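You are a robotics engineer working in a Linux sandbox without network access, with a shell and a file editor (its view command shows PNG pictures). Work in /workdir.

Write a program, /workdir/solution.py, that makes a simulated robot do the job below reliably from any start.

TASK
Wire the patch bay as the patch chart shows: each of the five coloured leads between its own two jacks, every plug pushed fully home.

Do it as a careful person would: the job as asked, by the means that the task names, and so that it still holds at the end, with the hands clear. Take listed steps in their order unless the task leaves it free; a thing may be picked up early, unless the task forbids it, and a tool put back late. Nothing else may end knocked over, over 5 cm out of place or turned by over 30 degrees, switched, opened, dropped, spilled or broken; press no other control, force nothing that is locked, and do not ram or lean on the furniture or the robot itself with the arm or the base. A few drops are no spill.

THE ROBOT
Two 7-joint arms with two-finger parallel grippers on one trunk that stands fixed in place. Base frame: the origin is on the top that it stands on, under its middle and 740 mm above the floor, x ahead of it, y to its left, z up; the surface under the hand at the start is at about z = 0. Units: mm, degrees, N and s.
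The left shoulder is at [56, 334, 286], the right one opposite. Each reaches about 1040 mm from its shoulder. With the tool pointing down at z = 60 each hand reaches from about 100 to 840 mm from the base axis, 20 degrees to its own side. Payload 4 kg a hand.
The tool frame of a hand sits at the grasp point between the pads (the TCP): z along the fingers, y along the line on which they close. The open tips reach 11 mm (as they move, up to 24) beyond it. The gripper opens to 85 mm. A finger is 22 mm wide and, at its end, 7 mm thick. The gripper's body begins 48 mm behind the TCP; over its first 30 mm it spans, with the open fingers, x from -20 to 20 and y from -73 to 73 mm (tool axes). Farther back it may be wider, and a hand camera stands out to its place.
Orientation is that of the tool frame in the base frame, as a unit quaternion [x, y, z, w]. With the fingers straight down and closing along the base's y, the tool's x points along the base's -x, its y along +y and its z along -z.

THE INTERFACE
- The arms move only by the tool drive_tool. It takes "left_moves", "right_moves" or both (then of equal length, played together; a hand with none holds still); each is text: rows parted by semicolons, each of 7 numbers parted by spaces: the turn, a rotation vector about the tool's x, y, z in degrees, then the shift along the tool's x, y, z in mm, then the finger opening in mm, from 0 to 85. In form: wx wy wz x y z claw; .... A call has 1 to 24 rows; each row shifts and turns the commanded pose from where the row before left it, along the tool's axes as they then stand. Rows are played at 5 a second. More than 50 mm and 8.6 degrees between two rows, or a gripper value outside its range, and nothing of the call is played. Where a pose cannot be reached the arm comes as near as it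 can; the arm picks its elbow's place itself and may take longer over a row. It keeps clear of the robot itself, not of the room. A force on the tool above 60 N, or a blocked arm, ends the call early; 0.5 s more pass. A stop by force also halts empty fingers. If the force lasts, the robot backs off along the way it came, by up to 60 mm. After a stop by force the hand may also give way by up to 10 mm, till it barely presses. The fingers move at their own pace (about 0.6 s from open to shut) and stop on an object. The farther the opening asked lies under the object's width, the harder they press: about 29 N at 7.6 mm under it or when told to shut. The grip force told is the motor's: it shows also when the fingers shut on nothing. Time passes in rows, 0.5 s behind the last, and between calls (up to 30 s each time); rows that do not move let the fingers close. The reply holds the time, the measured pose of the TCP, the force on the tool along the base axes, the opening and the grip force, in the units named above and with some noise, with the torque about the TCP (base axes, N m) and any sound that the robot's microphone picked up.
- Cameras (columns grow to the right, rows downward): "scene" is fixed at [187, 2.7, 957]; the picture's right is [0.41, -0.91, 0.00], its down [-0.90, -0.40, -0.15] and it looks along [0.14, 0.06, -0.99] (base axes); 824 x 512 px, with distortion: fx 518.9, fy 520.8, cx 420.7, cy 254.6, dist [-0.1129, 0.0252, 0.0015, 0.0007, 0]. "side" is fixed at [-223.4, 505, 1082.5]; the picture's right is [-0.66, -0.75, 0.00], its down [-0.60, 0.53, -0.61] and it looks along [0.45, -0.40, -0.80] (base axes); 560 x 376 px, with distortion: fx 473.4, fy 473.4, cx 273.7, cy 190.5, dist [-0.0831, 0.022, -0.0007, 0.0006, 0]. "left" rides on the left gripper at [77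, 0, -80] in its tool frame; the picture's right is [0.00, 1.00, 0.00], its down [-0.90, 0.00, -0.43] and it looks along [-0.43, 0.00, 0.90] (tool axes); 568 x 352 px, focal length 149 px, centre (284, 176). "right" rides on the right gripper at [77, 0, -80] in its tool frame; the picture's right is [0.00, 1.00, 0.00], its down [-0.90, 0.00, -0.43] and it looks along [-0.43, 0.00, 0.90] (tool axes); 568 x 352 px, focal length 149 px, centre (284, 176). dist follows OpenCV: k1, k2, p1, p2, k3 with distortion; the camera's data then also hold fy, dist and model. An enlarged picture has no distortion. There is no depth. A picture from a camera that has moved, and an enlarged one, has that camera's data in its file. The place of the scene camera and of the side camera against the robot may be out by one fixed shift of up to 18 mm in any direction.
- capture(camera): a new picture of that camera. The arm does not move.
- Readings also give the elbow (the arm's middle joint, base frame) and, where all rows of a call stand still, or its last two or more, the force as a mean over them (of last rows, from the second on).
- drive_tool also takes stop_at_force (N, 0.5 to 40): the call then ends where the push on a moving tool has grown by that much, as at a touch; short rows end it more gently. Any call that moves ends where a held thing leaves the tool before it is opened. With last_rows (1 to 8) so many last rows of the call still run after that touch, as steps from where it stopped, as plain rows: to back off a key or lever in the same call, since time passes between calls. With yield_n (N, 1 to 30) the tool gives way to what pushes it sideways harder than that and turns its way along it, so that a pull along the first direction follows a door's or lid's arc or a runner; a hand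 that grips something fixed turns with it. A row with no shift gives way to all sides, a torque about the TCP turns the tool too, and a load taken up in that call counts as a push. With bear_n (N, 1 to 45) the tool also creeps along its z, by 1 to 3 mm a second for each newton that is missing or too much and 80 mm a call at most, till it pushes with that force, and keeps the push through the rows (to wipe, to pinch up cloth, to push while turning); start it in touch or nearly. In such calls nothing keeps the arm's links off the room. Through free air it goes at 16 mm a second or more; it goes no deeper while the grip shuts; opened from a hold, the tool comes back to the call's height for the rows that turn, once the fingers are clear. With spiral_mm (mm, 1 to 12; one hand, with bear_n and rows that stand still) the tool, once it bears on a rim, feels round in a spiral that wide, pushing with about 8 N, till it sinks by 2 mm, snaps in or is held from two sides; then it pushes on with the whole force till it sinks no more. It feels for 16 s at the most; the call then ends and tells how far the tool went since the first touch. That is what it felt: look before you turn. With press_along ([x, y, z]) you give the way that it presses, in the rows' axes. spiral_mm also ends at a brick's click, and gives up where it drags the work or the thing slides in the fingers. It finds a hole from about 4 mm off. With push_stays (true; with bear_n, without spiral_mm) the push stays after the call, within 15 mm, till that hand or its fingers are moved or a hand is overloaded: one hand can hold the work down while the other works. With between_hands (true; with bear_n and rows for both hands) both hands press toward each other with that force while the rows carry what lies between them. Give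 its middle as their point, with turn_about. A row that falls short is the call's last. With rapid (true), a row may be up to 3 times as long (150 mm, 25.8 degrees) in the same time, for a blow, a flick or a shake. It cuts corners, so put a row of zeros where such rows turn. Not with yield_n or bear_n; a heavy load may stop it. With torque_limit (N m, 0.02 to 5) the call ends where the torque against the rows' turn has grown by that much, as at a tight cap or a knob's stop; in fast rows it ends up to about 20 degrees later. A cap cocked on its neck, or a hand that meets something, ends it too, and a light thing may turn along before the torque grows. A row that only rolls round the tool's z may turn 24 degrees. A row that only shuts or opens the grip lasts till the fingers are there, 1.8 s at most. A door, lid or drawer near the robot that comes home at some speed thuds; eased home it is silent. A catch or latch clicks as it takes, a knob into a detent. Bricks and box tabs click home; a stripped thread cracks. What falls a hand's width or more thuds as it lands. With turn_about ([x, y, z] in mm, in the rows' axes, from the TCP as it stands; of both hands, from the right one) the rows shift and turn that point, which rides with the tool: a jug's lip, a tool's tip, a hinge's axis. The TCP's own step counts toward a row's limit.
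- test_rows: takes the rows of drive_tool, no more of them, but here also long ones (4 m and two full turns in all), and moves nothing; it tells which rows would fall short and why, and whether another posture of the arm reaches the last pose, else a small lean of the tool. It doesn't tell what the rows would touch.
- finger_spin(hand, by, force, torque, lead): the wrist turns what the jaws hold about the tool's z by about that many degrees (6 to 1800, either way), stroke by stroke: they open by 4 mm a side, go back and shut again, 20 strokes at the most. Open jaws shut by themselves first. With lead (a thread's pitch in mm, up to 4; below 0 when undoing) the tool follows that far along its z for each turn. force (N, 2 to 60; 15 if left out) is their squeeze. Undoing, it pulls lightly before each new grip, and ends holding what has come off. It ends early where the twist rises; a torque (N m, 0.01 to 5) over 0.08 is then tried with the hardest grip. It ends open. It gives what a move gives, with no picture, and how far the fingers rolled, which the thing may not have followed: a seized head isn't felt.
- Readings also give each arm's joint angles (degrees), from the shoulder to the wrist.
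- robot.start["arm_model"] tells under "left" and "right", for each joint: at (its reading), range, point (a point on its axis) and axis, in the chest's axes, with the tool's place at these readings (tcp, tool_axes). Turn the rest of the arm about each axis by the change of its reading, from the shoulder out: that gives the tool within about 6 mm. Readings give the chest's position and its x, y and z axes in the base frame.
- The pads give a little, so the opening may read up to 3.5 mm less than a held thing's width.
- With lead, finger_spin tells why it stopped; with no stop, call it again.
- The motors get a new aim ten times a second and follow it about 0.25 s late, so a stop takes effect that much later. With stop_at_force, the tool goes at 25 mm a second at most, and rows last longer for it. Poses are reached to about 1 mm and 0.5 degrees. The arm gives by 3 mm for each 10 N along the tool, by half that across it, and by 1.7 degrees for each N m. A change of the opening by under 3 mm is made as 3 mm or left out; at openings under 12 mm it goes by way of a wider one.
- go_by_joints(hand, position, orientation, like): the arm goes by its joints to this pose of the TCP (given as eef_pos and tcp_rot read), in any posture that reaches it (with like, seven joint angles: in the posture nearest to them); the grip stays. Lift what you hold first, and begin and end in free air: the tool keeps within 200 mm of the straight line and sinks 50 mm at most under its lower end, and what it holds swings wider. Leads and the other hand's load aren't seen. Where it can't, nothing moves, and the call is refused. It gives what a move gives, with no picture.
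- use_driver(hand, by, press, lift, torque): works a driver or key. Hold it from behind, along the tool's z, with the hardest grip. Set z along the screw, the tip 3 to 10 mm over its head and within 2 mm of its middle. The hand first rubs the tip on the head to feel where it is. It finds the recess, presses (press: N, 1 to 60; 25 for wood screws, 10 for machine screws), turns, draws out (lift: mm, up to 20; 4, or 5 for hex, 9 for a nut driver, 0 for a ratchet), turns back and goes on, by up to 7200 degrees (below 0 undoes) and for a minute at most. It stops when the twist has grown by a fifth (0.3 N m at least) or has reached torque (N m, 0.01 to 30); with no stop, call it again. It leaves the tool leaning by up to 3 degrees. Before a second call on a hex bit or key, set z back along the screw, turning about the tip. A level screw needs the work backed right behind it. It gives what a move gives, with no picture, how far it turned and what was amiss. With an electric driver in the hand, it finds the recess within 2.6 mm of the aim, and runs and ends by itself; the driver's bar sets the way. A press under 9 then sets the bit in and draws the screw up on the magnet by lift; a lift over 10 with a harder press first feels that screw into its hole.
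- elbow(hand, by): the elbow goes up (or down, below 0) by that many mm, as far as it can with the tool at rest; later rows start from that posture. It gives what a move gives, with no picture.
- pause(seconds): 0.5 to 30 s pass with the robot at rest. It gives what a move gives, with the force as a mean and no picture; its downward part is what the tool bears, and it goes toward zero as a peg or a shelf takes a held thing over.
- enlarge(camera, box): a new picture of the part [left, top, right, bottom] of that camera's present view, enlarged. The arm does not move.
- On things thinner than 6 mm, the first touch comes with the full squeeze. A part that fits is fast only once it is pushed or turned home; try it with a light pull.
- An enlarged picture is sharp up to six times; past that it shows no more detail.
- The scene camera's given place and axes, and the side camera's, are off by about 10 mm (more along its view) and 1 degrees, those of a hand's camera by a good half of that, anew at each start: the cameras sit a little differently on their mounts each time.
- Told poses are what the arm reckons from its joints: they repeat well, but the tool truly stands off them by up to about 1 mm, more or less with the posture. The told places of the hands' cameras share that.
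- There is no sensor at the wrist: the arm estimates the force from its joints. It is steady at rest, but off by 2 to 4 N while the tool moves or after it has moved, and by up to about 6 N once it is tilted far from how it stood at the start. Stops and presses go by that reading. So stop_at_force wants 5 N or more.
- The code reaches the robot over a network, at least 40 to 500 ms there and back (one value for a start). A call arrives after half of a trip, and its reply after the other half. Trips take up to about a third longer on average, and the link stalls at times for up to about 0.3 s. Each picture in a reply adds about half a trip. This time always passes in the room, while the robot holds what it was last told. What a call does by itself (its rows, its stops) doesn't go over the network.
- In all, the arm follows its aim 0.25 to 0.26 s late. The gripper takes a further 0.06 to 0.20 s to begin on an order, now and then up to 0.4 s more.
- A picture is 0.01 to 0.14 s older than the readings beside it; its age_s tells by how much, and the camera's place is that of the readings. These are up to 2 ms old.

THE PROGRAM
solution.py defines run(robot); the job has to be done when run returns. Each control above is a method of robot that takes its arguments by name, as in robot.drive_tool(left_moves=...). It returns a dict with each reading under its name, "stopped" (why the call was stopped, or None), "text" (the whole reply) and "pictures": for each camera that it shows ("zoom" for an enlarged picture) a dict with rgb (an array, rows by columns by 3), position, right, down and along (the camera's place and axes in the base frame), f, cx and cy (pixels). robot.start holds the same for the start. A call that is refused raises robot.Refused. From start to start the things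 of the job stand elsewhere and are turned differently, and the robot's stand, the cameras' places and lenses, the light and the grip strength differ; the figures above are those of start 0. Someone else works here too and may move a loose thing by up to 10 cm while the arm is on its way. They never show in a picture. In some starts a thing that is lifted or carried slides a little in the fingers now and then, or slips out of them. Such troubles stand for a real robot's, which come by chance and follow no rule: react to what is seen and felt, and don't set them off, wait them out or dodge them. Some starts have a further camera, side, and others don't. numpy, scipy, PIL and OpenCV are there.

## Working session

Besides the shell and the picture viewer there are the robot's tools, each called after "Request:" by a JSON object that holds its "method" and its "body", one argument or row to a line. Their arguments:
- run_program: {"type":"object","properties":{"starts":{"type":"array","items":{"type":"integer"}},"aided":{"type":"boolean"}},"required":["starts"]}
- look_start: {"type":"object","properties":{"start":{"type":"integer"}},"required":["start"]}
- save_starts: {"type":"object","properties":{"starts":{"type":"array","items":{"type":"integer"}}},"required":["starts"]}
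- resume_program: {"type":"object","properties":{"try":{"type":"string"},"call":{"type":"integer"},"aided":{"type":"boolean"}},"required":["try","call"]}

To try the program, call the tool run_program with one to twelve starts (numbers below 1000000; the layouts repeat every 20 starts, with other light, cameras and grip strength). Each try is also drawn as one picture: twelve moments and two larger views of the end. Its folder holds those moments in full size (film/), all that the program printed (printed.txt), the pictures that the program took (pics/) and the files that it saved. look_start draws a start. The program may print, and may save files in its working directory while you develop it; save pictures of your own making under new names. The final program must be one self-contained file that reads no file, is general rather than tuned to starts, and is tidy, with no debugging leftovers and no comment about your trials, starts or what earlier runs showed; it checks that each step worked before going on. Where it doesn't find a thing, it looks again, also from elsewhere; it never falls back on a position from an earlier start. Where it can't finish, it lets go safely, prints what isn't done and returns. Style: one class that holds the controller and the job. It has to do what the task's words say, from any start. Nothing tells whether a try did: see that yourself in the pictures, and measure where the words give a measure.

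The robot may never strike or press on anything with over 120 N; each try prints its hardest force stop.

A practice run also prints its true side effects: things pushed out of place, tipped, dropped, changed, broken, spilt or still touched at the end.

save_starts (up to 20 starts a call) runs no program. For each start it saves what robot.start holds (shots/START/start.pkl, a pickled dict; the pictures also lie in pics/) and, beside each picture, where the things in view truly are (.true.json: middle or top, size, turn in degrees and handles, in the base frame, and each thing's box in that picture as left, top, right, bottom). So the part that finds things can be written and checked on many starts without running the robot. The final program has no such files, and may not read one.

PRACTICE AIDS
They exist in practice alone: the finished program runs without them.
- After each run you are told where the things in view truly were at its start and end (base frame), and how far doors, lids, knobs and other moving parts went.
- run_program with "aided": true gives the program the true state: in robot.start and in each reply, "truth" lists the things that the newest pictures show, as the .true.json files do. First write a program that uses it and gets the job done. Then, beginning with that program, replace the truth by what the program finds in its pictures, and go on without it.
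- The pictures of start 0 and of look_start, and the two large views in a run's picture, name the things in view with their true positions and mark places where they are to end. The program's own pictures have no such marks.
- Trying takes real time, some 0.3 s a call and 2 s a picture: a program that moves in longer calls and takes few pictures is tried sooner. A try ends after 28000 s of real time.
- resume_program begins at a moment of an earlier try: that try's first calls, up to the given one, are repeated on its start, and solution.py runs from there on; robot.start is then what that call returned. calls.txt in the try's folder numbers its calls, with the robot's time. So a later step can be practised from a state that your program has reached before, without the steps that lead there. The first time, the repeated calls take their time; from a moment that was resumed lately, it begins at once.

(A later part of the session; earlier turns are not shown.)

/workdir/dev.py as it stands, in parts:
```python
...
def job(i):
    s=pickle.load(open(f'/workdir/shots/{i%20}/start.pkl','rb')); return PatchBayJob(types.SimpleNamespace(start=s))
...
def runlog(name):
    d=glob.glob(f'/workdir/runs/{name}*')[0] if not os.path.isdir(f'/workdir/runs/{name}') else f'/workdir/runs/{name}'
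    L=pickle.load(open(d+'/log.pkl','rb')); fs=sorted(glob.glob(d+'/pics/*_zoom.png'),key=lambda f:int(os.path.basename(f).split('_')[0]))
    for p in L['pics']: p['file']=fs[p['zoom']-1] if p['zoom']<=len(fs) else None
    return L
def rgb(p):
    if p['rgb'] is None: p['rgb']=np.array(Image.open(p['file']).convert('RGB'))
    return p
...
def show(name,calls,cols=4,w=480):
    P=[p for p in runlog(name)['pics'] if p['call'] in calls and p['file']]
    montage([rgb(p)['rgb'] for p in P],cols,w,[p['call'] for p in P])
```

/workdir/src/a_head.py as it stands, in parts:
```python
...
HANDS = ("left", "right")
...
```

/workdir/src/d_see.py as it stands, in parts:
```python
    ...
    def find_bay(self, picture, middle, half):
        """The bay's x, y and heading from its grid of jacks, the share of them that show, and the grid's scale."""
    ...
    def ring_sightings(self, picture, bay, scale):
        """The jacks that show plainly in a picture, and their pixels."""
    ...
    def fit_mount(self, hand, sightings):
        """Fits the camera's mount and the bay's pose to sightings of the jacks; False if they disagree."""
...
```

```bash
cd /workdir; cat src/f_plan.py; cat dev.py; cat x7.py; cat lg.sh; cat ed.py
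```

```text
    # ------------------------------------------------------------ grasps

    @staticmethod
    def grasp_stance(plug, hold, roll=0.0):
        """The stances that take plugs in a hold, rolled about the plug's axis from right above it."""
        way, held = pin_way(plug), hold_way(hold)
        across, roll = np.cross(UP, level(plug[..., 3])), np.radians(roll)[..., None]
        down = np.cos(roll) * np.cross(across, way) + np.sin(roll) * across
        held_down = unit(np.array([-held[2], 0, held[0]]))
        axes = (np.stack([np.broadcast_to(way, down.shape), down, np.cross(way, down)], -1)
                @ np.array([held, held_down, np.cross(held, held_down)]))
        return stance_of(plug[..., :3] - axes @ held_point(hold), axes)

    def grasps(self, hand, plug, angle, margin=2.0):
        """The grasps of a plug at an angle that have room, each as deep as the things round it allow."""
        tips = np.array([[x, y, PAD_END] for x in (-PAD_HALF, PAD_HALF) for y in (-GAP / 2 - 7, GAP / 2 + 7)])
        others = [other for plugs in self.loose.values() for other in plugs if np.linalg.norm(other[:3] - plug[:3]) > 10]
        rolls, found = np.arange(-180.0, 180.0, 4.0), {}
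        for depth in np.arange(3.0, 8.1, 0.5):
            hold = hold_for(angle, depth)
            stances = self.grasp_stance(plug, hold, rolls)
            axes = axes_of(stances)
            corners = stances[:, None, :3] + tips @ axes.transpose(0, 2, 1)
            fits = np.flatnonzero(np.all(corners[..., 2] > self.floor_under(corners) + 0.7, 1)
                                  & (axes[:, 2, 2] < -0.3) & (np.abs(stances[:, 4]) < 45))
            rooms = self.hand_clearance(hand, stances[fits, :3], axes[fits])
            balls = stances[fits, None, :3] + HAND_BALLS[:, :3] @ axes[fits].transpose(0, 2, 1)
            crowds = np.full(len(fits), 20.0)
            for other in others:
                apart = to_segment(balls, *plug_points(other, (BOOT_END, PIN_TIP - 5))) - HAND_BALLS[:, 3]
                crowds = np.minimum(crowds, apart.min(1) - BARREL_RADIUS)
            costs = (1.5 * ramp(rooms, 8, 0) + 2 * ramp(crowds, 3, -5) + max(6 - depth, 0) / 2 - depth / 50
                     + np.abs(stances[fits, 4]) / 30 + self.loop_cost(stances[fits]) + 2.5 * self.setback_cost(stances[fits]))
            for k, room, crowd, cost in zip(fits, rooms, crowds, costs):
                if room > margin and crowd > -4 and (k not in found or cost < found[k]["cost"]):
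                    found[k] = {"stance": stances[k], "hold": hold, "roll": rolls[k], "cost": cost}
        return sorted(found.values(), key=lambda grasp: grasp["cost"])

    def best_grasps(self, hand, plug, angle, count):
        """A few reachable grasps that differ plainly in their roll, each with the route down to it."""
        kept = []
        for grasp in self.reachable(hand, self.grasps(hand, plug, angle)):
            if len(kept) < count and all(abs(wrap(grasp["roll"] - other["roll"])) > 20 for other in kept):
                route = self.approach(hand, grasp["stance"])
                kept += [dict(grasp, route=route)] if route else []
        return kept

    def approach(self, hand, stance):
        """The stances from the two for a last look at a plug down to its grasp; None if there is no room."""
        for rise in (0.0, 30.0, 60.0):
            looks = side_steps(shifted(drawn_back(stance, 95 + rise), rise * UP), 50.0)
            route = [*looks, backed(stance, 40 + rise), stance]
            if self.route_clearance(hand, looks) > 8 and self.route_clearance(hand, route) >= 0:
                return route
        return None

    def cord_entry(self, plug):
        """Where in the bay's frame a plug's cord, run on straight, first comes near its edge; and whether it goes under."""
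        cord = self.in_bay(plug_points(plug, np.arange(BOOT_END, -170.0, -5.0)))[:, :2]
        edge = np.clip(cord, -BAY_HALF, BAY_HALF)
        gaps = np.linalg.norm(cord - edge, axis=1)
        return edge[np.argmin(gaps + 0.3 * np.arange(len(cord)))], gaps.min() < 3

    def picks(self, hand, plugs):
        """Options that take one of a lead's plugs from where it rests.

        A cord that runs under the bay may be round a foot, and then comes free only by its outer end.
        """
        entries = [self.cord_entry(plug) for plug in plugs]
        outermost = max((abs(entry[0]) for entry, _ in entries), default=0.0)
        return [{"plug": plug, "grasp": grasp, "route": [*grasp["route"], shifted(grasp["stance"], 120 * UP)],
                 "cost": cost + grasp["cost"] + 5 * (under and abs(entry[0]) < outermost > BAY_HALF[0] - 25)}
                for (plug, (entry, under)), (angle, cost) in product(zip(plugs, entries), GRASP_ANGLES)
                for grasp in self.best_grasps(hand, plug, angle, 4)]

    @staticmethod
    def catch_route(stance, far):
        """The stances from the two for a look at a hanging plug, from so far, to the one that takes it."""
        return [*side_steps(drawn_back(stance, far), 80.0), drawn_back(stance, 50), stance]

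    def catch_ways(self, plug, planned):
        """Options that take a hanging plug much as in a planned stance; the pads right what they meet askew."""
        options = []
        for turn, (angle, _), most in product((0, -20, 20, -40, 40), CATCH_ANGLES, (8, 20, 45)):
            x, y, z = pin_way(plug) @ turned(planned[3] + turn)
            slant, lean = np.degrees([np.arcsin(x), np.arctan2(y, -z)])
            hold, taken = hold_for(angle, CATCH_DEPTH), np.clip(lean, -most, most)
            stance = stance_with(held_point(hold), plug[:3], planned[3] + turn, slant - angle, taken)
            cost = abs(angle + planned[5]) / 5 + abs(turn) / 30 + abs(taken) / 40 + ((lean - taken) / 18) ** 2
            if abs(lean - taken) < 25 and abs(lean) > most - 25:
                options.append({"route": self.catch_route(stance, 100), "hold": hold, "cost": cost})
        return options

    # ------------------------------------------------------------ ways for a held plug

    def insertions(self, hand, jack, hold, margin=0.0):
        """The ways to stand a held plug in a jack that leave the hand room: its stance at home, and a cost."""
        tip, home = held_point(hold, PIN_TIP), self.on_bay(JACKS[jack]) - UP * PIN_LENGTH
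        headings = np.arange(0.0, 360.0, 15.0)
        stances = np.array([stance_with(tip, home, self.bay[2] + heading, -hold[3], hold[4]) for heading in headings])
        rooms = self.hand_clearance(hand, stances[:, :3], axes_of(stances))
        costs = (2 * ramp(rooms, 7, 0) + 3 * ramp(np.abs(wrap(stances[:, 3] - OWN_SIDE[hand])), 45, 150)
                 + self.loop_cost(stances) + self.setback_cost(stances))
        for other in self.seated:
            x, y, _ = np.moveaxis((JACKS[other] - JACKS[jack]) @ turned(headings), -1, 0)
            costs += 3 * ramp(np.abs(y), 26, 14) * ramp(x, 85, 45) * (x > 0)      # over the cord of a neighbour
        costs += 4 * any(to_segment(self.on_bay(JACKS[jack]), *plug_points(other, (BOOT_END, PIN_TIP))) < 18
                         for plugs in self.loose.values() for other in plugs)
        return [{"jack": jack, "hold": hold, "stance": stance, "cost": cost}
                for stance, cost, room in zip(stances, costs, rooms) if room >= margin]

    def homes(self, hand, colour, hold, margin=0.0, extra=0.0):
        """The insertions of a held plug in its lead's jacks that the arm can reach, with their cost as the second."""
        ways = []
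        for jack, twin in (self.wiring[colour], self.wiring[colour][::-1]):
            self.seated[twin] = colour
            costs = {way["stance"][3]: way["cost"] for way in self.insertions(hand, jack, hold, margin)}
            del self.seated[twin]
            ways += [dict(way, beside_twin=costs.get(way["stance"][3], np.inf))
                     for way in self.insertions(hand, jack, hold, margin)]
        return [dict(way, **{price: way[price] + way["strain"] + extra for price in ("cost", "beside_twin")})
                for way in self.reachable(hand, ways)]

    def catch_homes(self, hand, colour):
        """The same for a plug that is yet to be caught, at the usual angle or a steeper one."""
        return [way for angle, cost in CATCH_ANGLES[:2]
                for way in self.homes(hand, colour, hold_for(angle, CATCH_DEPTH), 2.0, cost)]

    @staticmethod
    def over(home):
        """The stance in which a plug is held right over the jack that it is home in at this one."""
        return shifted(home, UP * (PIN_LENGTH + HOVER))

    @staticmethod
    def windings(stance, heading):
        """A stance once for each sensible way of turning to it from a heading."""
        turns = [turn for turn in wrap(stance[3] - heading) + np.array([-360, 0, 360]) if abs(turn) < 240]
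        return [np.r_[stance[:3], heading + turn, stance[4:]] for turn in turns]

    @staticmethod
    def hanger(spot, heading, slant, hold):
        """The stance in which a held plug's twin hangs at a spot."""
        return np.r_[spot + turned(heading) @ (HANG + HANG_PER_TILT * (slant + hold[3])), heading, 0.0, slant]

    def onward(self, stance, home):
        """The stances that take a held plug from one to over its jack, keeping its height, and then home."""
        return [raised(self.over(home), stance[2]), home]

    def pairings(self, first, homes):
        """Ways for one hand to seat its plug while the other, leaning away on its own side, waits with the twin.

        Each has for both hands a stance to begin from and an insertion.
        """
        second, side, found = other_than(first), 1 if first == "right" else -1, []
        for way, heading in product(homes[first], side * np.arange(15.0, 181.0, 27.5)):
            home, apart = way["stance"], level(heading) - level(way["stance"][3])
            rest = [(then["beside_twin"] + abs(wrap(then["stance"][3] - heading)) / 90, then)
                    for then in homes[second] if then["jack"] != way["jack"] and then["beside_twin"] < np.inf]
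            if rest and np.linalg.norm(apart) > 1.5 and side * apart[1] > 0.5:
                cost, then = min(rest, key=lambda pair: pair[0])
                spot, hold = self.on_bay(JACKS[way["jack"]]) * [1, 1, 0] + WAIT_AWAY * level(heading), then["hold"]
                last = np.r_[then["stance"][:3], heading + wrap(then["stance"][3] - heading), then["stance"][4:]]
                found += [{"first": first, "ways": {first: way, second: dict(then, stance=last)},
                           "begins": {first: raised(self.over(home), height + 20),
                                      second: stance_with(held_point(hold), spot + height * UP, heading, -min(hold[3], 45))},
                           "cost": way["cost"] + cost + (2 - side * apart[1]) / 2} for height in (165.0, 205.0, 245.0)]
        return found

    def showings(self, hand, colour, hold):
        """Options that hold a lead up so that the other hand can catch its free plug and each can go to its jack.

        If this hand's hold doesn't do for a jack, it has to let go and catch its plug anew.
        """
        other, pairs, options = other_than(hand), [], []
        anew = [dict(way, cost=way["cost"] + 5, beside_twin=np.inf, anew=True) for way in self.catch_homes(hand, colour)]
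        homes = {hand: anew + (self.homes(hand, colour, hold) if firm(hold) else []), other: self.catch_homes(other, colour)}
        for pair in self.pairings(hand, homes) + self.pairings(other, homes):
            begin, stance = pair["begins"][hand], pair["begins"][other]
            spot = stance[:3] + axes_of(stance) @ held_point(pair["ways"][other]["hold"])
            cost = (pair["cost"] + (pair["first"] == other) + 2 * self.setback_cost(stance[None])[0]
                    + sum(ramp(to_segment(stance[:3] - 65 * UP, *loop), 70, 20)
                          + ramp(to_segment(begin[:3] - 65 * UP, *loop), 70, 20) / 2 for loop in self.loops()))
            pairs.append(dict(pair, spot=spot, stance=stance, cost=cost))
        for who in HANDS:
            pairs = [dict(pair, cost=pair["cost"] + pair["strain"] / 2)
                     for pair in self.reachable(who, pairs, lambda pair: pair["begins"][who])]
        for pair, (turn, slant, cost) in product(sorted(pairs, key=lambda pair: pair["cost"])[:500], HANGERS):
            begin, way = pair["begins"][hand], pair["ways"][hand]
            options.append(dict(pair, cost=pair["cost"] + cost, route=[
                self.hanger(pair["spot"], begin[3] + turn, slant, hold), begin,
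                *([] if "anew" in way else self.onward(begin, way["stance"]))]))
        return [dict(option, cost=option["cost"] + option["strain"] / 2)
                for option in self.reachable(hand, options, lambda option: option["route"][0])]

    def catches(self, hand, colour, showing):
        """Options that look at the plug which the other hand lets hang, take it and can go on to its jack."""
        planned, meant, options = showing["stance"][3], showing["ways"][hand], []
        price = "cost" if hand == showing["first"] else "beside_twin"
        homes = [way for way in self.homes(hand, colour, meant["hold"], 2.0)
                 if way["jack"] == meant["jack"] and way[price] < meant[price] + 1.5]
        for turn in (0, -20, 20, -40, 40):
            stance = stance_with(held_point(meant["hold"]), showing["spot"], planned + turn, -meant["hold"][3])
            cost = abs(turn) / 20 + self.setback_cost(stance[None])[0]
            options += [{"route": self.catch_route(stance, 150), "later": self.onward(stance, home),
                         "cost": cost + way[price] + abs(home[3] - stance[3]) / 60}
                        for way in homes for home in self.windings(way["stance"], planned)]
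        return options

    def rehearse(self, hand, colour):
        """Whether both hands could do their parts if this one had picked up the lead."""
        active, self.active = self.active, other_than(hand)
        showing = self.choose(hand, self.showings(hand, colour, hold_for(50.0)))
        self.active = hand
        catch = showing and self.choose(other_than(hand), self.catches(other_than(hand), colour, showing))
        self.active = active
        return bool(catch)

    def wiring_order(self):
        """The order of the leads in which those before leave the hands the most room for each.

        Each step is rated by the stances at its jacks, and those of the best order are then rehearsed.
        """
        def steps_of(order):
            return [(colour, frozenset(order[:count])) for count, colour in enumerate(order)]

        def suppose(done):
            self.seated = {jack: colour for colour in done for jack in self.wiring[colour]}

        costs, rehearsed = {}, set()
        for colour, done in {step for order in permutations(self.wiring) for step in steps_of(order)}:
            suppose(done)
            homes = {hand: self.catch_homes(hand, colour) for hand in HANDS}
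            pairs = self.pairings("left", homes) + self.pairings("right", homes)
            costs[colour, done] = min((pair["cost"] for pair in pairs), default=20.0) ** 1.5
        for _ in range(25):
            order = min(permutations(self.wiring), key=lambda order: sum(map(costs.get, steps_of(order))))
            doubts = [step for step in steps_of(order) if step not in rehearsed]
            if not doubts:
                break
            colour, done = step = max(doubts, key=costs.get)
            suppose(done)
            costs[step] += 10 * sum(not self.rehearse(hand, colour) for hand in HANDS) ** 2
            rehearsed.add(step)
        suppose(())
        self.last_costs = costs
        return order
import pickle,json,glob,time,sys,types,os
src=''.join(open(f).read() for f in sorted(glob.glob('/workdir/src/[a-y]_*.py')))
exec(compile(src,'solution','exec'))
from PIL import Image
def load(p):
    d=json.load(open(p+'.json')); d={k:(np.array(v) if isinstance(v,list) else v) for k,v in d.items()}
    d['rgb']=np.array(Image.open(p+'.png').convert('RGB')); return d
def truth(i):
    th={}
    for f in sorted(glob.glob(f'/workdir/shots/{i}/pics/*.true.json')):
        for t in json.load(open(f))['things']: th[(t['name'],tuple(t['centre']))]=t
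    return list(th.values())
def job(i):
    s=pickle.load(open(f'/workdir/shots/{i%20}/start.pkl','rb')); return PatchBayJob(types.SimpleNamespace(start=s))
np.set_printoptions(precision=2,suppress=True,linewidth=160)
def runlog(name):
    d=glob.glob(f'/workdir/runs/{name}*')[0] if not os.path.isdir(f'/workdir/runs/{name}') else f'/workdir/runs/{name}'
    L=pickle.load(open(d+'/log.pkl','rb')); fs=sorted(glob.glob(d+'/pics/*_zoom.png'),key=lambda f:int(os.path.basename(f).split('_')[0]))
    for p in L['pics']: p['file']=fs[p['zoom']-1] if p['zoom']<=len(fs) else None
    return L
def rgb(p):
    if p['rgb'] is None: p['rgb']=np.array(Image.open(p['file']).convert('RGB'))
    return p
def montage(ims,cols,w=480,labels=None,out='/workdir/v/a.png'):
    h=int(w*352/568); T=[]
    for k,im in enumerate(ims):
        c=cv2.resize(np.ascontiguousarray(im[...,::-1]),(w,h),interpolation=cv2.INTER_AREA if w<568 else cv2.INTER_CUBIC)
        if labels: cv2.putText(c,str(labels[k]),(4,14),0,0.5,(0,255,255),1)
        T.append(c)
    while len(T)%cols: T.append(np.zeros_like(T[0]))
    cv2.imwrite(out,np.vstack([np.hstack(T[i:i+cols]) for i in range(0,len(T),cols)]))
def show(name,calls,cols=4,w=480):
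    P=[p for p in runlog(name)['pics'] if p['call'] in calls and p['file']]
    montage([rgb(p)['rgb'] for p in P],cols,w,[p['call'] for p in P])


def run(robot):
    J = resumed(robot, "036_start44", 299)
    J.openings = {"left": GAP, "right": 0.0}; J.parked = set(); J.active = "left"; J.colour = "red"; J.seated[0] = "red"
    def snap(label):
        r = J.readings
        q = J.ask("capture", camera="scene"); q = J.ask("capture", camera="right")
        print(label, [(h[0], np.round(r[h + "_eef_pos"]), r[h + "_opening"], r[h + "_contact_force"]) for h in HANDS], r["stopped"], [(t["centre"]) for t in q.get("truth", []) if "bay" in t["name"]])
        J.photograph("left", J.tool("left")[0], 120.0)
        J.ask("enlarge", camera="scene", box=[int(x) for x in np.r_[px - [130, 81], px + [130, 81]]])
    px = project(J.robot.start["pictures"]["scene"], J.on_bay(JACKS[0]))
    def todo():
        print(J.stance("left"), J.stance("right"))
        snap("start")
        here = J.stance("left"); back = shifted(drawn_back(here, 150), 12 * UP)
        rows = in_rows([here, back, raised(back, SAFE_Z)], 25.0)
        for k in range(1, len(rows)):
            J.move("left", [rows[k]], step=25.0); snap(k)
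    finish(J, todo)
#!/bin/sh
for r in runs/$1_*; do echo "== $r"; grep -vE "   hang  off|   caught angle|  show [a-z]* first.*[^D]$|   push \[|survey (left|right) \[[^]]*\]  [a-z]|  pick (left|right)" $r/printed.txt | cut -c1-${2:-200}; done
def sub(f,old,new,cnt=1):
    f='/workdir/src/'+f; s=open(f).read(); assert old in s,(f,old); open(f,'w').write(s.replace(old,new) if cnt==0 else s.replace(old,new,cnt))
def between(f,a,b,new):
    f='/workdir/src/'+f; s=open(f).read(); i=s.index(a); j=s.index(b,i) if b else len(s); open(f,'w').write(s[:i]+new+s[j:])
```

```bash
cd /workdir; cat t_cal.py; grep -n "" runs/036_start57/printed.txt | cut -c1-260 | sed -n 1,60p; ls runs/036_start57 runs/036_start57/film
```

```text
from dev import *
name,hand=sys.argv[1:3]
L=runlog(name); J=job(1)
P=[rgb(p) for p in L['pics'] if p['hand']==hand and p['cast'] is None]
S=[]
for p in P:
    bay,share,scale=J.find_bay(p,p['bay'][:2],(130,130))
    m,px=J.ring_sightings(p,bay,scale)
    T=[t for t in p['truth'] or [] if 'bay' in t['name']]
    print(p['call'],bay,round(share,2),scale,len(m),[(t['centre'],t.get('turn')) for t in T], stance_of(*p['tool']).round())
    if share>0.6 and len(m)>=6: S.append((p,m,px)); J.bay=bay
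b=J.bay.copy()
print(J.fit_mount(hand,S[-6:]),np.array(J.last_quality),J.mounts.get(hand),J.bay)
for k in range(len(S)):
    J.bay=b.copy(); J.mounts={}; print('without',k,J.fit_mount(hand,S[:k]+S[k+1:]),np.array(J.last_quality),J.mounts.get(hand),J.bay)
montage([p['rgb'] for p in P],3,500,[p['call'] for p in P])
1:[17 t57 r92] calib left True res 0.22 [1.43, 7.45, -8.44, -0.33, -0.01, -0.28] [263.4  91.8 -88.5]
2:[50 t149 r224] calib right True res 0.32 [6.4, 7.85, 5.31, -0.04, 0.22, -0.19] [261.8  90.8 -88.5]
3:[57 t161 r285] survey right [226. -40.]  g[94,140,8,11,2] g[103,102,7,12,1] b[279,-93,8,-71,-2] b[241,-105,8,-71,-2] y[95,-134,7,-58,-1] y[61,-156,8,-61,-3]
4:[63 t176 r347] survey right [-226.  -37.]  g[94,142,8,11,2] g[103,104,7,12,1] b[277,-93,8,-71,-2] b[239,-105,8,-71,-2] w[-52,-173,7,-102,0] w[-91,-163,7,-103,0] r[-296,21,7,-85,1] r[-257,25,7,-84,1] y[92,-131,7,-59,-1] y[58,-153,8,-61,-3]
5:[63 t176 r807] order g0.2 b2.2 w0.2 y0.3 r4.1
6:[63 t176 r807] WIRE green
7:[64 t208 r829]  pick right cost 1.9 angle 66.0 roll 0.0 head 11 
8:[77 t248 r885]  show right first right {'r': (3, 30, 66, ''), 'l': (8, 135, 45, '')} cost 2.5 heads 30/158 z 165 slant -45  
9:[84 t261 r914]   hang  off [ 2.9 19.1  6.6] tilt 3 fit 0.72 edges 1.93 [1.92, 1.93, 1.93, 1.93, 1.93, 1.93, 1.93, 1.93] true tilt 3 err [ 0.5 -0.  -0.4]
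10:[88 t271 r948]   hang  off [ 0.7 -0.4 -0. ] tilt 3 fit 0.83 edges 2.15 [2.15, 2.15, 2.15, 2.15, 2.15, 2.15, 2.15, 2.15] true tilt 3 err [ 1.  -0.5 -0.4]
11:[90 t285 r957]   caught angle 45.0 head 157 [ -1.1 -47.3]
12:[100 t300 r987]   push [-1.4  8.7  0. ] 3 head 30 [ 1.2  0.8  0.3  1.  -0. ] 1.37 tilt 1.0 true 1 dcentre [-0.5  0.8  0.4]
13:[110 t319 r1019]   push [-0.5 13.   0. ] 8 head 135 [ 0.8  0.5  0.2 -0.5 -0.6] 1.54 tilt 0.5 true 1 dcentre [ 0.   0.8 -0.2]
14:[112 t324 r1025] WIRE blue
15:[112 t324 r1027]  pick left cost 0.5 angle 45.0 roll 0.0 head -72 
16:[126 t372 r1086]  show left first left {'l': (7, 135, 45, ''), 'r': (2, 90, 35, '')} cost 3.8 heads 135/18 z 165 slant -45 swing 
17:[133 t386 r1109]   hang  off [-16.9 -18.6  10.3] tilt 6 fit 0.96 edges 2.19 [2.18, 2.19, 2.19, 2.19, 2.19, 2.19, 2.19, 2.19] true tilt 4 err [-0.7 -1.4 -0.6]
18:[137 t396 r1130]   hang  off [ 1.6 -0.4  1.4] tilt 4 fit 1.03 edges 2.18 [2.18, 2.18, 2.18, 2.18, 2.18, 2.18, 2.18, 2.18] true tilt 4 err [ 0.4 -1.9  0.7]
19:[139 t409 r1139]   caught angle 35.0 head 18 [  1.6 -29. ]
20:[149 t423 r1177]   push [-1.1 13.2  0. ] 7 head 135 [ 1.   0.7  1.1  0.4 -0.5] 1.54 tilt 0.6 true 1 dcentre [ 0.5  0.3 -0.5]
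21:[161 t447 r1229]   push [-1.6 15.5  0. ] 2 head 90 [-1.3  1.1  1.1 -0.8  0.1] 1.30 tilt 0.7 true 2 dcentre [-1.7  1.7  1.1]
22:[164 t452 r1237] WIRE white
23:[164 t452 r1239]  pick right cost 2.0 angle 55.0 roll 0.0 head -104 
24:[196 t522 r1357]   WORK FREE True (array([-31.8, -64.2]), np.True_) calls 21 [-125.6 -253.   267.5]
25:[196 t522 r1357]   LIFT True [  6.1 198.3 320.5 157.3   0.2  35.1] None [-0.8, -1.1, -0.2] 13.4
26:[198 t533 r1373]  show right first right {'r': (11, 30, 55, ''), 'l': (1, 135, 45, '')} cost 2.0 heads -10/129 z 165 slant -45  
27:[205 t546 r1408]   hang  off [29.8  4.7  6.8] tilt 6 fit 0.50 edges 1.94 [1.33, 1.94, 1.94, 1.94, 1.94, 1.94, 1.94, 1.94] true tilt 5 err [-0.2 -0.8 -0.2]
28:[209 t557 r1438]   hang  off [ 0.  -0.3 -0. ] tilt 6 fit 0.43 edges 2.11 [1.71, 2.11, 2.11, 2.11, 2.11, 2.11, 2.11, 2.11] true tilt 5 err [ 0.1 -1.1 -0.2]
29:[211 t568 r1444]   caught angle 45.0 head 149 [ -5.5 -45.7]
30:[216 t574 r1457]   HOLD  [ 0.9  0.9 -0.3 19.6 -0.2] 1.33 tilt 19.5 true 20 dcentre [-0.1  1.1  0.1]
31:[217 t574 r1459]   LINE UP FAILED 11 [268.6  89.5 -87.3] 0.64 [ 0.9  0.9 -0.3 19.6 -0.2] 1.33 tilt 19.5 true 20 dcentre [-0.1  1.1  0.1] 13.4
32:[217 t574 r1459]   HAND OVER
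33:[222 t590 r1486]  show left first left {'l': (1, 150, 45, ''), 'r': (11, 30, 45, '')} cost 0.6 heads 150/17 z 165 slant -45  
34:[229 t604 r1528]   hang  off [-3.7  6.6 38.3] tilt 19 fit 0.90 edges 2.21 [2.15, 2.15, 2.19, 2.2, 2.21, 2.21, 2.21, 2.21] true tilt 20 err [-0.9 -0.2 -0.2]
35:[233 t615 r1555]   hang  off [ 1.6 -0.4  0.8] tilt 20 fit 0.79 edges 2.35 [2.35, 2.35, 2.35, 2.35, 2.35, 2.35, 2.35, 2.35] true tilt 20 err [ 0.4 -0.7  0.7]
36:[235 t626 r1564]   caught angle 45.0 head 17 [  7.6 -58.4]
37:[245 t641 r1600]   push [-0.1 15.8  0. ] 1 head 150 [ 0.3  0.6 -1.1  1.8  1. ] 1.18 tilt 2.0 true 1 dcentre [ 0.5  0.5 -0.5]
38:[255 t660 r1637]   push [ 0.2 15.5  0. ] 11 head 30 [ 0.7  0.7  1.4 -0.7  0.7] 1.44 tilt 0.8 true 1 dcentre [-0.6  1.3 -0.4]
39:[257 t665 r1640] WIRE yellow
40:[257 t665 r1643]  pick right cost 2.1 angle 55.0 roll 0.0 head -62 
41:[264 t678 r1673]   NOT SIGHTED [array([ 93.4, -32.9,   7.4, 231.6,   1.3])] None
42:[269 t688 r1687] survey right [  54. -162.]  r[-297,20,7,-86,1] r[-257,22,7,-85,1] y[114,-181,7,-41,-1]
43:[269 t688 r1687] WIRE yellow
44:[274 t694 r1699] survey right [ 114. -181.]  r[-297,21,7,-86,1] r[-257,23,7,-86,1] y[114,-181,7,-41,-1]
45:[274 t694 r1701]  NO PICK [array([ 93.3, -34.4,   7.2, 231.7,  -0.5])]
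46:[274 t694 r1701] WIRE yellow
47:[279 t704 r1710] survey right [227. -39.]  r[-296,16,7,-85,1] r[-256,19,7,-85,1]
48:[285 t711 r1718] survey right [-223.  -40.]  r[-295,21,7,-85,1] r[-255,23,8,-85,3]
49:[290 t719 r1733] survey right [ 42. 130.]  r[-294,20,7,-85,1] r[-254,23,8,-85,3]
50:[296 t728 r1747] survey right [   2. -150.]  r[-296,20,7,-85,1] r[-256,23,8,-85,3] y[114,-181,8,-41,-2]
51:[301 t738 r1760] survey right [ 114. -180.]  r[-296,21,7,-85,1] r[-256,23,8,-85,3] y[115,-180,7,-42,1]
52:[301 t738 r1762]  NO PICK [array([ 92.5, -34. ,   7.3, 231. ,   1. ])]
53:[301 t738 r1762] WIRE red
54:[303 t750 r1772]  pick left cost 1.5 angle 55.0 roll 0.0 head -85 swing
55:[318 t808 r1845]  show left first left {'l': (0, 150, 55, ''), 'r': (10, -90, 35, '')} cost 4.9 heads 150/-38 z 245 slant -45 swing 
56:[327 t826 r1876]   hang  off [ 18.1 -12.6   9.3] tilt 2 fit 1.06 edges 2.25 [2.25, 2.25, 2.25, 2.25, 2.25, 2.25, 2.25, 2.25] true tilt 3 err [ 1.3 -0.4 -0.7]
57:[331 t837 r1894]   hang  off [ 0.1 -0.4  0.2] tilt 3 fit 1.13 edges 2.33 [2.33, 2.33, 2.33, 2.33, 2.33, 2.33, 2.33, 2.33] true tilt 3 err [ 1.3 -0.8 -0.4]
58:[333 t849 r1902]   caught angle 35.0 head -38 [ -1.7 -36.6]
59:[344 t865 r1935]   push [-0.7 23.9  0. ] 0 head 150 [ 1.1  0.8  1.5  2.1 -0.1] 1.36 tilt 2.3 true 2 dcentre [0.8 1.3 0.1]
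60:[354 t886 r1975]   push [ 0.2 16.   0. ] 10 head -90 [-0.5 -0.2  1.1  1.6 -0.2] 1.35 tilt 1.1 true 0 dcentre [ 0.3 -0.4 -0.8]
runs/036_start57:
calls.txt
film
film.png
log.pkl
pics
printed.txt
solution.py

runs/036_start57/film:
00_0s.png
01_30s.png
02_71s.png
03_100s.png
04_134s.png
05_236s.png
06_302s.png
07_416s.png
08_522s.png
09_657s.png
10_916s.png
11_1018s.png
```

```bash
cd /workdir; export OMP_NUM_THREADS=1 OPENBLAS_NUM_THREADS=1; python -c "
from dev import *
L=runlog('036_start57'); print([p['call'] for p in L['pics'] if 255<p['call']<305])
show('036_start57',[262,264,267,269,299,301],3,568)"
```

```text
[261, 263, 264, 267, 269, 272, 274, 277, 279, 282, 284, 285, 288, 290, 293, 295, 296, 299, 301]
```

View /workdir/v/a.png

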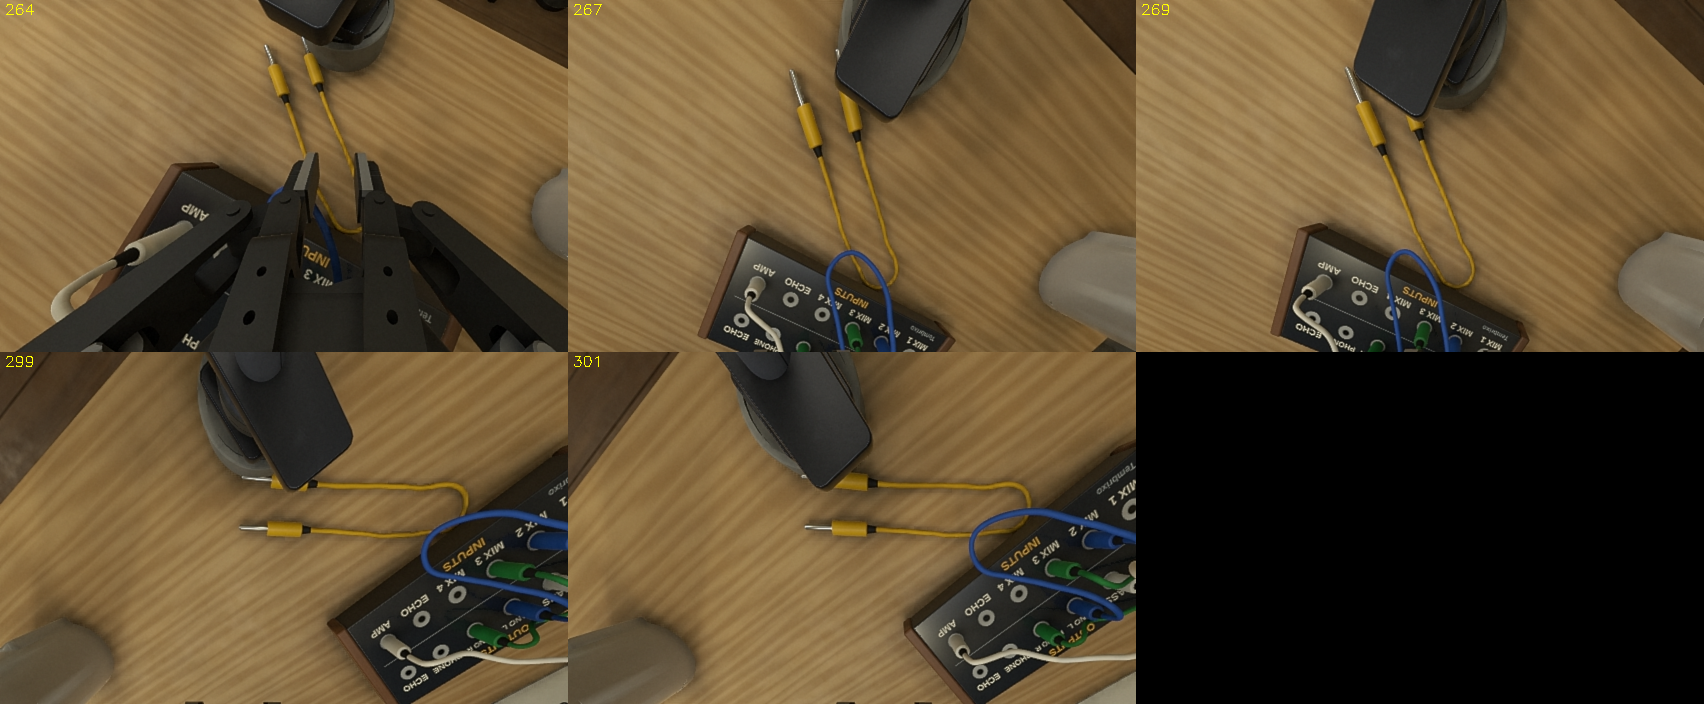

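View /workdir/runs/036_start57/film/11_1018s.png

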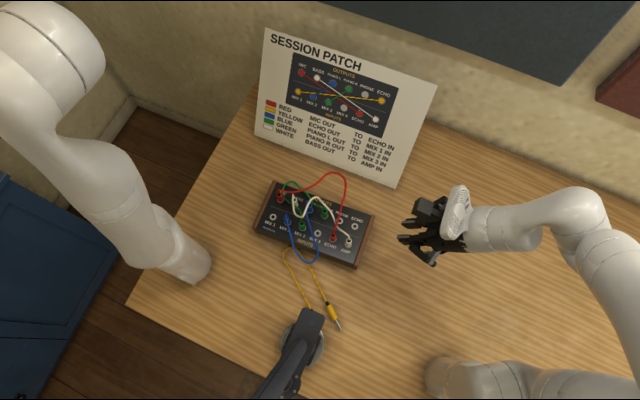

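```bash
cd /workdir; export OMP_NUM_THREADS=1 OPENBLAS_NUM_THREADS=1; cp -r src src_bak_2300; cat > t_cal4.py <<'E'
from dev import *
for name in sys.argv[1:]:
  L=runlog(name); J=job(1)
  for hand in HANDS:
    P=[rgb(p) for p in L['pics'] if p['hand']==hand and p['cast'] is None and p['file']]
    S=[]; txt=[]
    for p in P:
        bay,share,scale=J.find_bay(p,p['bay'][:2],(130,130))
        m,px=J.ring_sightings(p,bay,scale)
        T=[t for t in p['truth'] or [] if 'bay' in t['name']]
        e=np.linalg.norm(bay[:2]-T[0]['centre'][:2]) if T else -1
        txt.append('%.2f/%d/%.0f'%(share,len(m),e))
        if share>0.6 and len(m)>=6: S.append((p,m,px)); J.bay=bay
    ok=J.fit_mount(hand,S[-6:])
    print(name,hand[0],' '.join(txt),ok,np.array(J.last_quality), 'bay err',(J.bay[:2]-T[0]['centre'][:2]).round(1) if T else '',flush=True)
E
A=$(ls runs | grep -E "^03[56]_"); set -- $A; (python t_cal4.py $(echo $A | cut -d' ' -f1-8) > /tmp/c1.txt &  python t_cal4.py $(echo $A | cut -d' ' -f9-) > /tmp/c2.txt; wait); cat /tmp/c1.txt /tmp/c2.txt
```

```text
035_start40 l 0.97/12/6 0.83/9/9 0.97/12/10 0.89/11/7 0.94/11/10 0.91/11/8 True [0.51 0.25 0.17 0.29 0.22 0.22] bay err [-1.6  1.4]
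035_start40 r 0.98/12/5 0.91/11/5 0.98/12/6 0.91/10/6 0.99/12/-1 0.83/10/6 True [0.11 0.09 0.14 0.15 0.1  0.12] bay err [-0.2 -0.3]
035_start42 l 0.96/12/4 0.79/9/43 0.95/12/5 0.84/10/4 0.96/12/4 0.94/12/4 True [0.08 0.26 0.05 0.21 0.1  0.2 ] bay err [-0.4 -0.9]
035_start42 r 0.97/12/2 0.82/10/1 0.97/12/3 0.95/12/2 0.98/12/4 0.96/12/1 True [0.26 0.42 0.18 0.07 0.07 0.34] bay err [0.  0.6]
035_start45 l 0.94/11/5 0.80/9/34 0.96/12/3 0.83/10/35 0.95/12/6 0.99/12/4 0.97/12/4 0.99/12/3 True [0.14 0.15 0.3  0.12 0.21 0.13] bay err [-0.6  0.7]
035_start45 r 0.96/12/7 0.90/10/7 0.98/12/7 0.98/12/7 0.98/12/8 0.97/11/8 True [0.19 0.09 0.14 0.21 0.28 0.49] bay err [ 1.3 -0. ]
035_start46 l 0.93/12/4 0.96/12/3 0.95/12/5 0.97/12/5 0.94/11/3 0.76/8/5 True [0.17 0.24 0.24 0.36 0.19 0.39] bay err [-0.8  0.4]
035_start46 r 0.96/12/3 0.98/12/3 0.97/12/2 0.98/12/5 0.91/11/3 0.64/7/3 True [0.54 0.23 0.24 0.25 0.35 0.22] bay err [ 0.9 -0.4]
036_start41 l 0.95/12/6 0.82/8/6 0.96/10/7 0.88/10/7 0.90/8/7 0.97/12/6 True [0.13 0.39 0.18 0.47 0.39 0.34] bay err [-0.6  0.3]
036_start41 r 0.95/12/5 0.82/10/4 0.93/11/5 0.93/12/2 0.92/10/7 0.97/12/5 True [0.59 0.11 0.22 0.15 0.36 0.2 ] bay err [-1.  -0.4]
036_start43 l 0.98/12/4 0.81/10/6 0.93/11/6 0.83/10/31 0.99/12/6 0.95/12/5 True [0.18 0.23 0.26 0.52 0.15 0.15] bay err [ 1.6 -0. ]
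036_start43 r 0.99/12/8 0.97/11/6 0.98/12/6 0.97/12/5 0.93/11/8 0.99/11/6 True [0.18 0.13 0.23 0.1  0.12 0.08] bay err [-0.7 -0.7]
036_start44 l 0.96/12/13 0.90/11/11 0.96/12/12 0.79/8/14 0.92/10/11 0.98/12/14 True [0.14 0.11 0.16 0.25 0.14 0.13] bay err [ 1.2 -0.3]
036_start44 r 0.96/12/2 0.84/10/0 0.95/12/2 0.93/11/1 0.95/12/3 0.97/12/2 True [0.14 0.1  0.16 0.11 0.12 0.12] bay err [-0.8  0.4]
036_start47 l 0.94/11/1 0.84/10/4 0.92/10/4 0.82/10/36 0.99/12/3 0.98/12/2 True [0.25 0.23 0.24 0.13 0.16 0.27] bay err [-0.6 -1.8]
036_start47 r 0.99/12/6 0.83/10/31 0.93/11/2 0.97/12/10 0.91/10/3 0.94/11/7 0.98/12/-1 True [0.56 0.16 0.67 0.43 0.29 0.14] bay err 
036_start49 l 0.93/12/8 0.82/9/32 0.96/12/12 0.71/7/35 0.96/12/9 0.99/12/9 0.91/12/11 0.95/11/9 True [0.11 0.2  0.15 0.13 0.13 0.18] bay err [ 0.  -1.4]
036_start49 r 0.98/12/5 0.89/11/5 0.95/11/5 0.98/12/5 0.92/11/5 0.83/10/5 True [0.4  0.36 0.29 0.28 0.16 0.21] bay err [ 0.1 -0. ]
036_start51 l 0.95/11/2 0.88/10/1 0.91/11/2 0.83/10/2 0.97/12/2 0.98/12/1 True [0.1  0.19 0.15 0.32 0.15 0.22] bay err [ 0.1 -1.1]
036_start51 r 0.98/12/-1 0.84/10/4 0.95/12/6 0.97/12/5 0.98/12/6 0.82/10/41 True [0.14 0.29 0.1  0.13 0.23 0.34] bay err [-0.5  0.7]
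036_start52 l 0.94/12/3 0.83/9/4 0.99/12/5 0.89/11/2 0.92/11/2 0.92/11/4 True [0.17 0.2  0.18 0.15 0.14 0.23] bay err [-1.3 -0.7]
036_start52 r 0.94/12/6 0.88/9/5 0.83/8/4 0.95/12/7 0.86/11/3 0.66/8/34 True [0.11 0.19 0.11 0.1  0.12 0.12] bay err [-0.2  1.3]
036_start53 l 0.98/12/6 0.86/10/7 0.97/12/9 0.82/9/34 0.99/12/6 0.99/12/7 True [0.1  0.22 0.28 0.1  0.16 0.13] bay err [ 0.5 -0.3]
036_start53 r 0.99/12/5 0.83/10/38 0.98/11/4 0.98/12/3 0.99/12/6 0.99/12/6 True [0.27 0.21 0.15 0.05 0.22 0.07] bay err [ 0.3 -1.4]
036_start54 l 0.95/12/2 0.98/12/3 0.97/12/3 0.99/12/2 0.94/12/3 0.91/11/3 True [0.11 0.11 0.11 0.09 0.11 0.16] bay err [ 0.5 -0.1]
036_start54 r 0.98/12/10 0.98/12/9 0.98/12/10 0.91/10/12 0.99/12/10 0.93/11/11 True [0.1  0.1  0.13 0.09 0.14 0.16] bay err [-0.9 -0.5]
036_start55 l 0.95/12/10 0.87/8/14 0.95/11/10 0.91/10/11 0.97/12/9 0.84/10/13 True [0.25 0.52 0.61 0.17 0.61 0.38] bay err [ 0.4 -0.1]
036_start55 r 0.99/12/7 0.81/10/34 0.92/10/7 0.99/12/9 0.98/12/7 0.99/12/7 0.99/12/7 0.82/10/36 True [0.12 0.1  0.1  0.19 0.11 0.13] bay err [0.6 0.5]
036_start56 l 0.98/12/8 0.96/11/8 0.99/12/5 0.71/7/6 0.98/12/9 0.97/12/9 True [0.06 0.2  0.16 0.2  0.18 0.19] bay err [0.8 1.6]
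036_start56 r 0.96/11/4 0.98/11/3 0.99/12/4 0.99/12/3 0.96/11/4 0.96/11/3 True [0.14 0.18 0.11 0.17 0.12 0.05] bay err [-0.3 -0.1]
036_start57 l 0.96/11/4 0.98/11/5 0.97/12/5 0.97/12/3 0.98/12/7 0.77/8/32 True [0.08 0.16 0.17 0.1  0.22 0.14] bay err [ 0.4 -0.2]
036_start57 r 0.99/12/14 0.97/12/13 0.89/11/11 0.83/10/28 0.98/12/-1 0.80/9/27 0.98/10/14 0.95/12/14 0.91/11/11 0.79/7/12 True [0.2  0.16 0.12 0.32 0.22 0.1 ] bay err [-1.2 -1.2]
```

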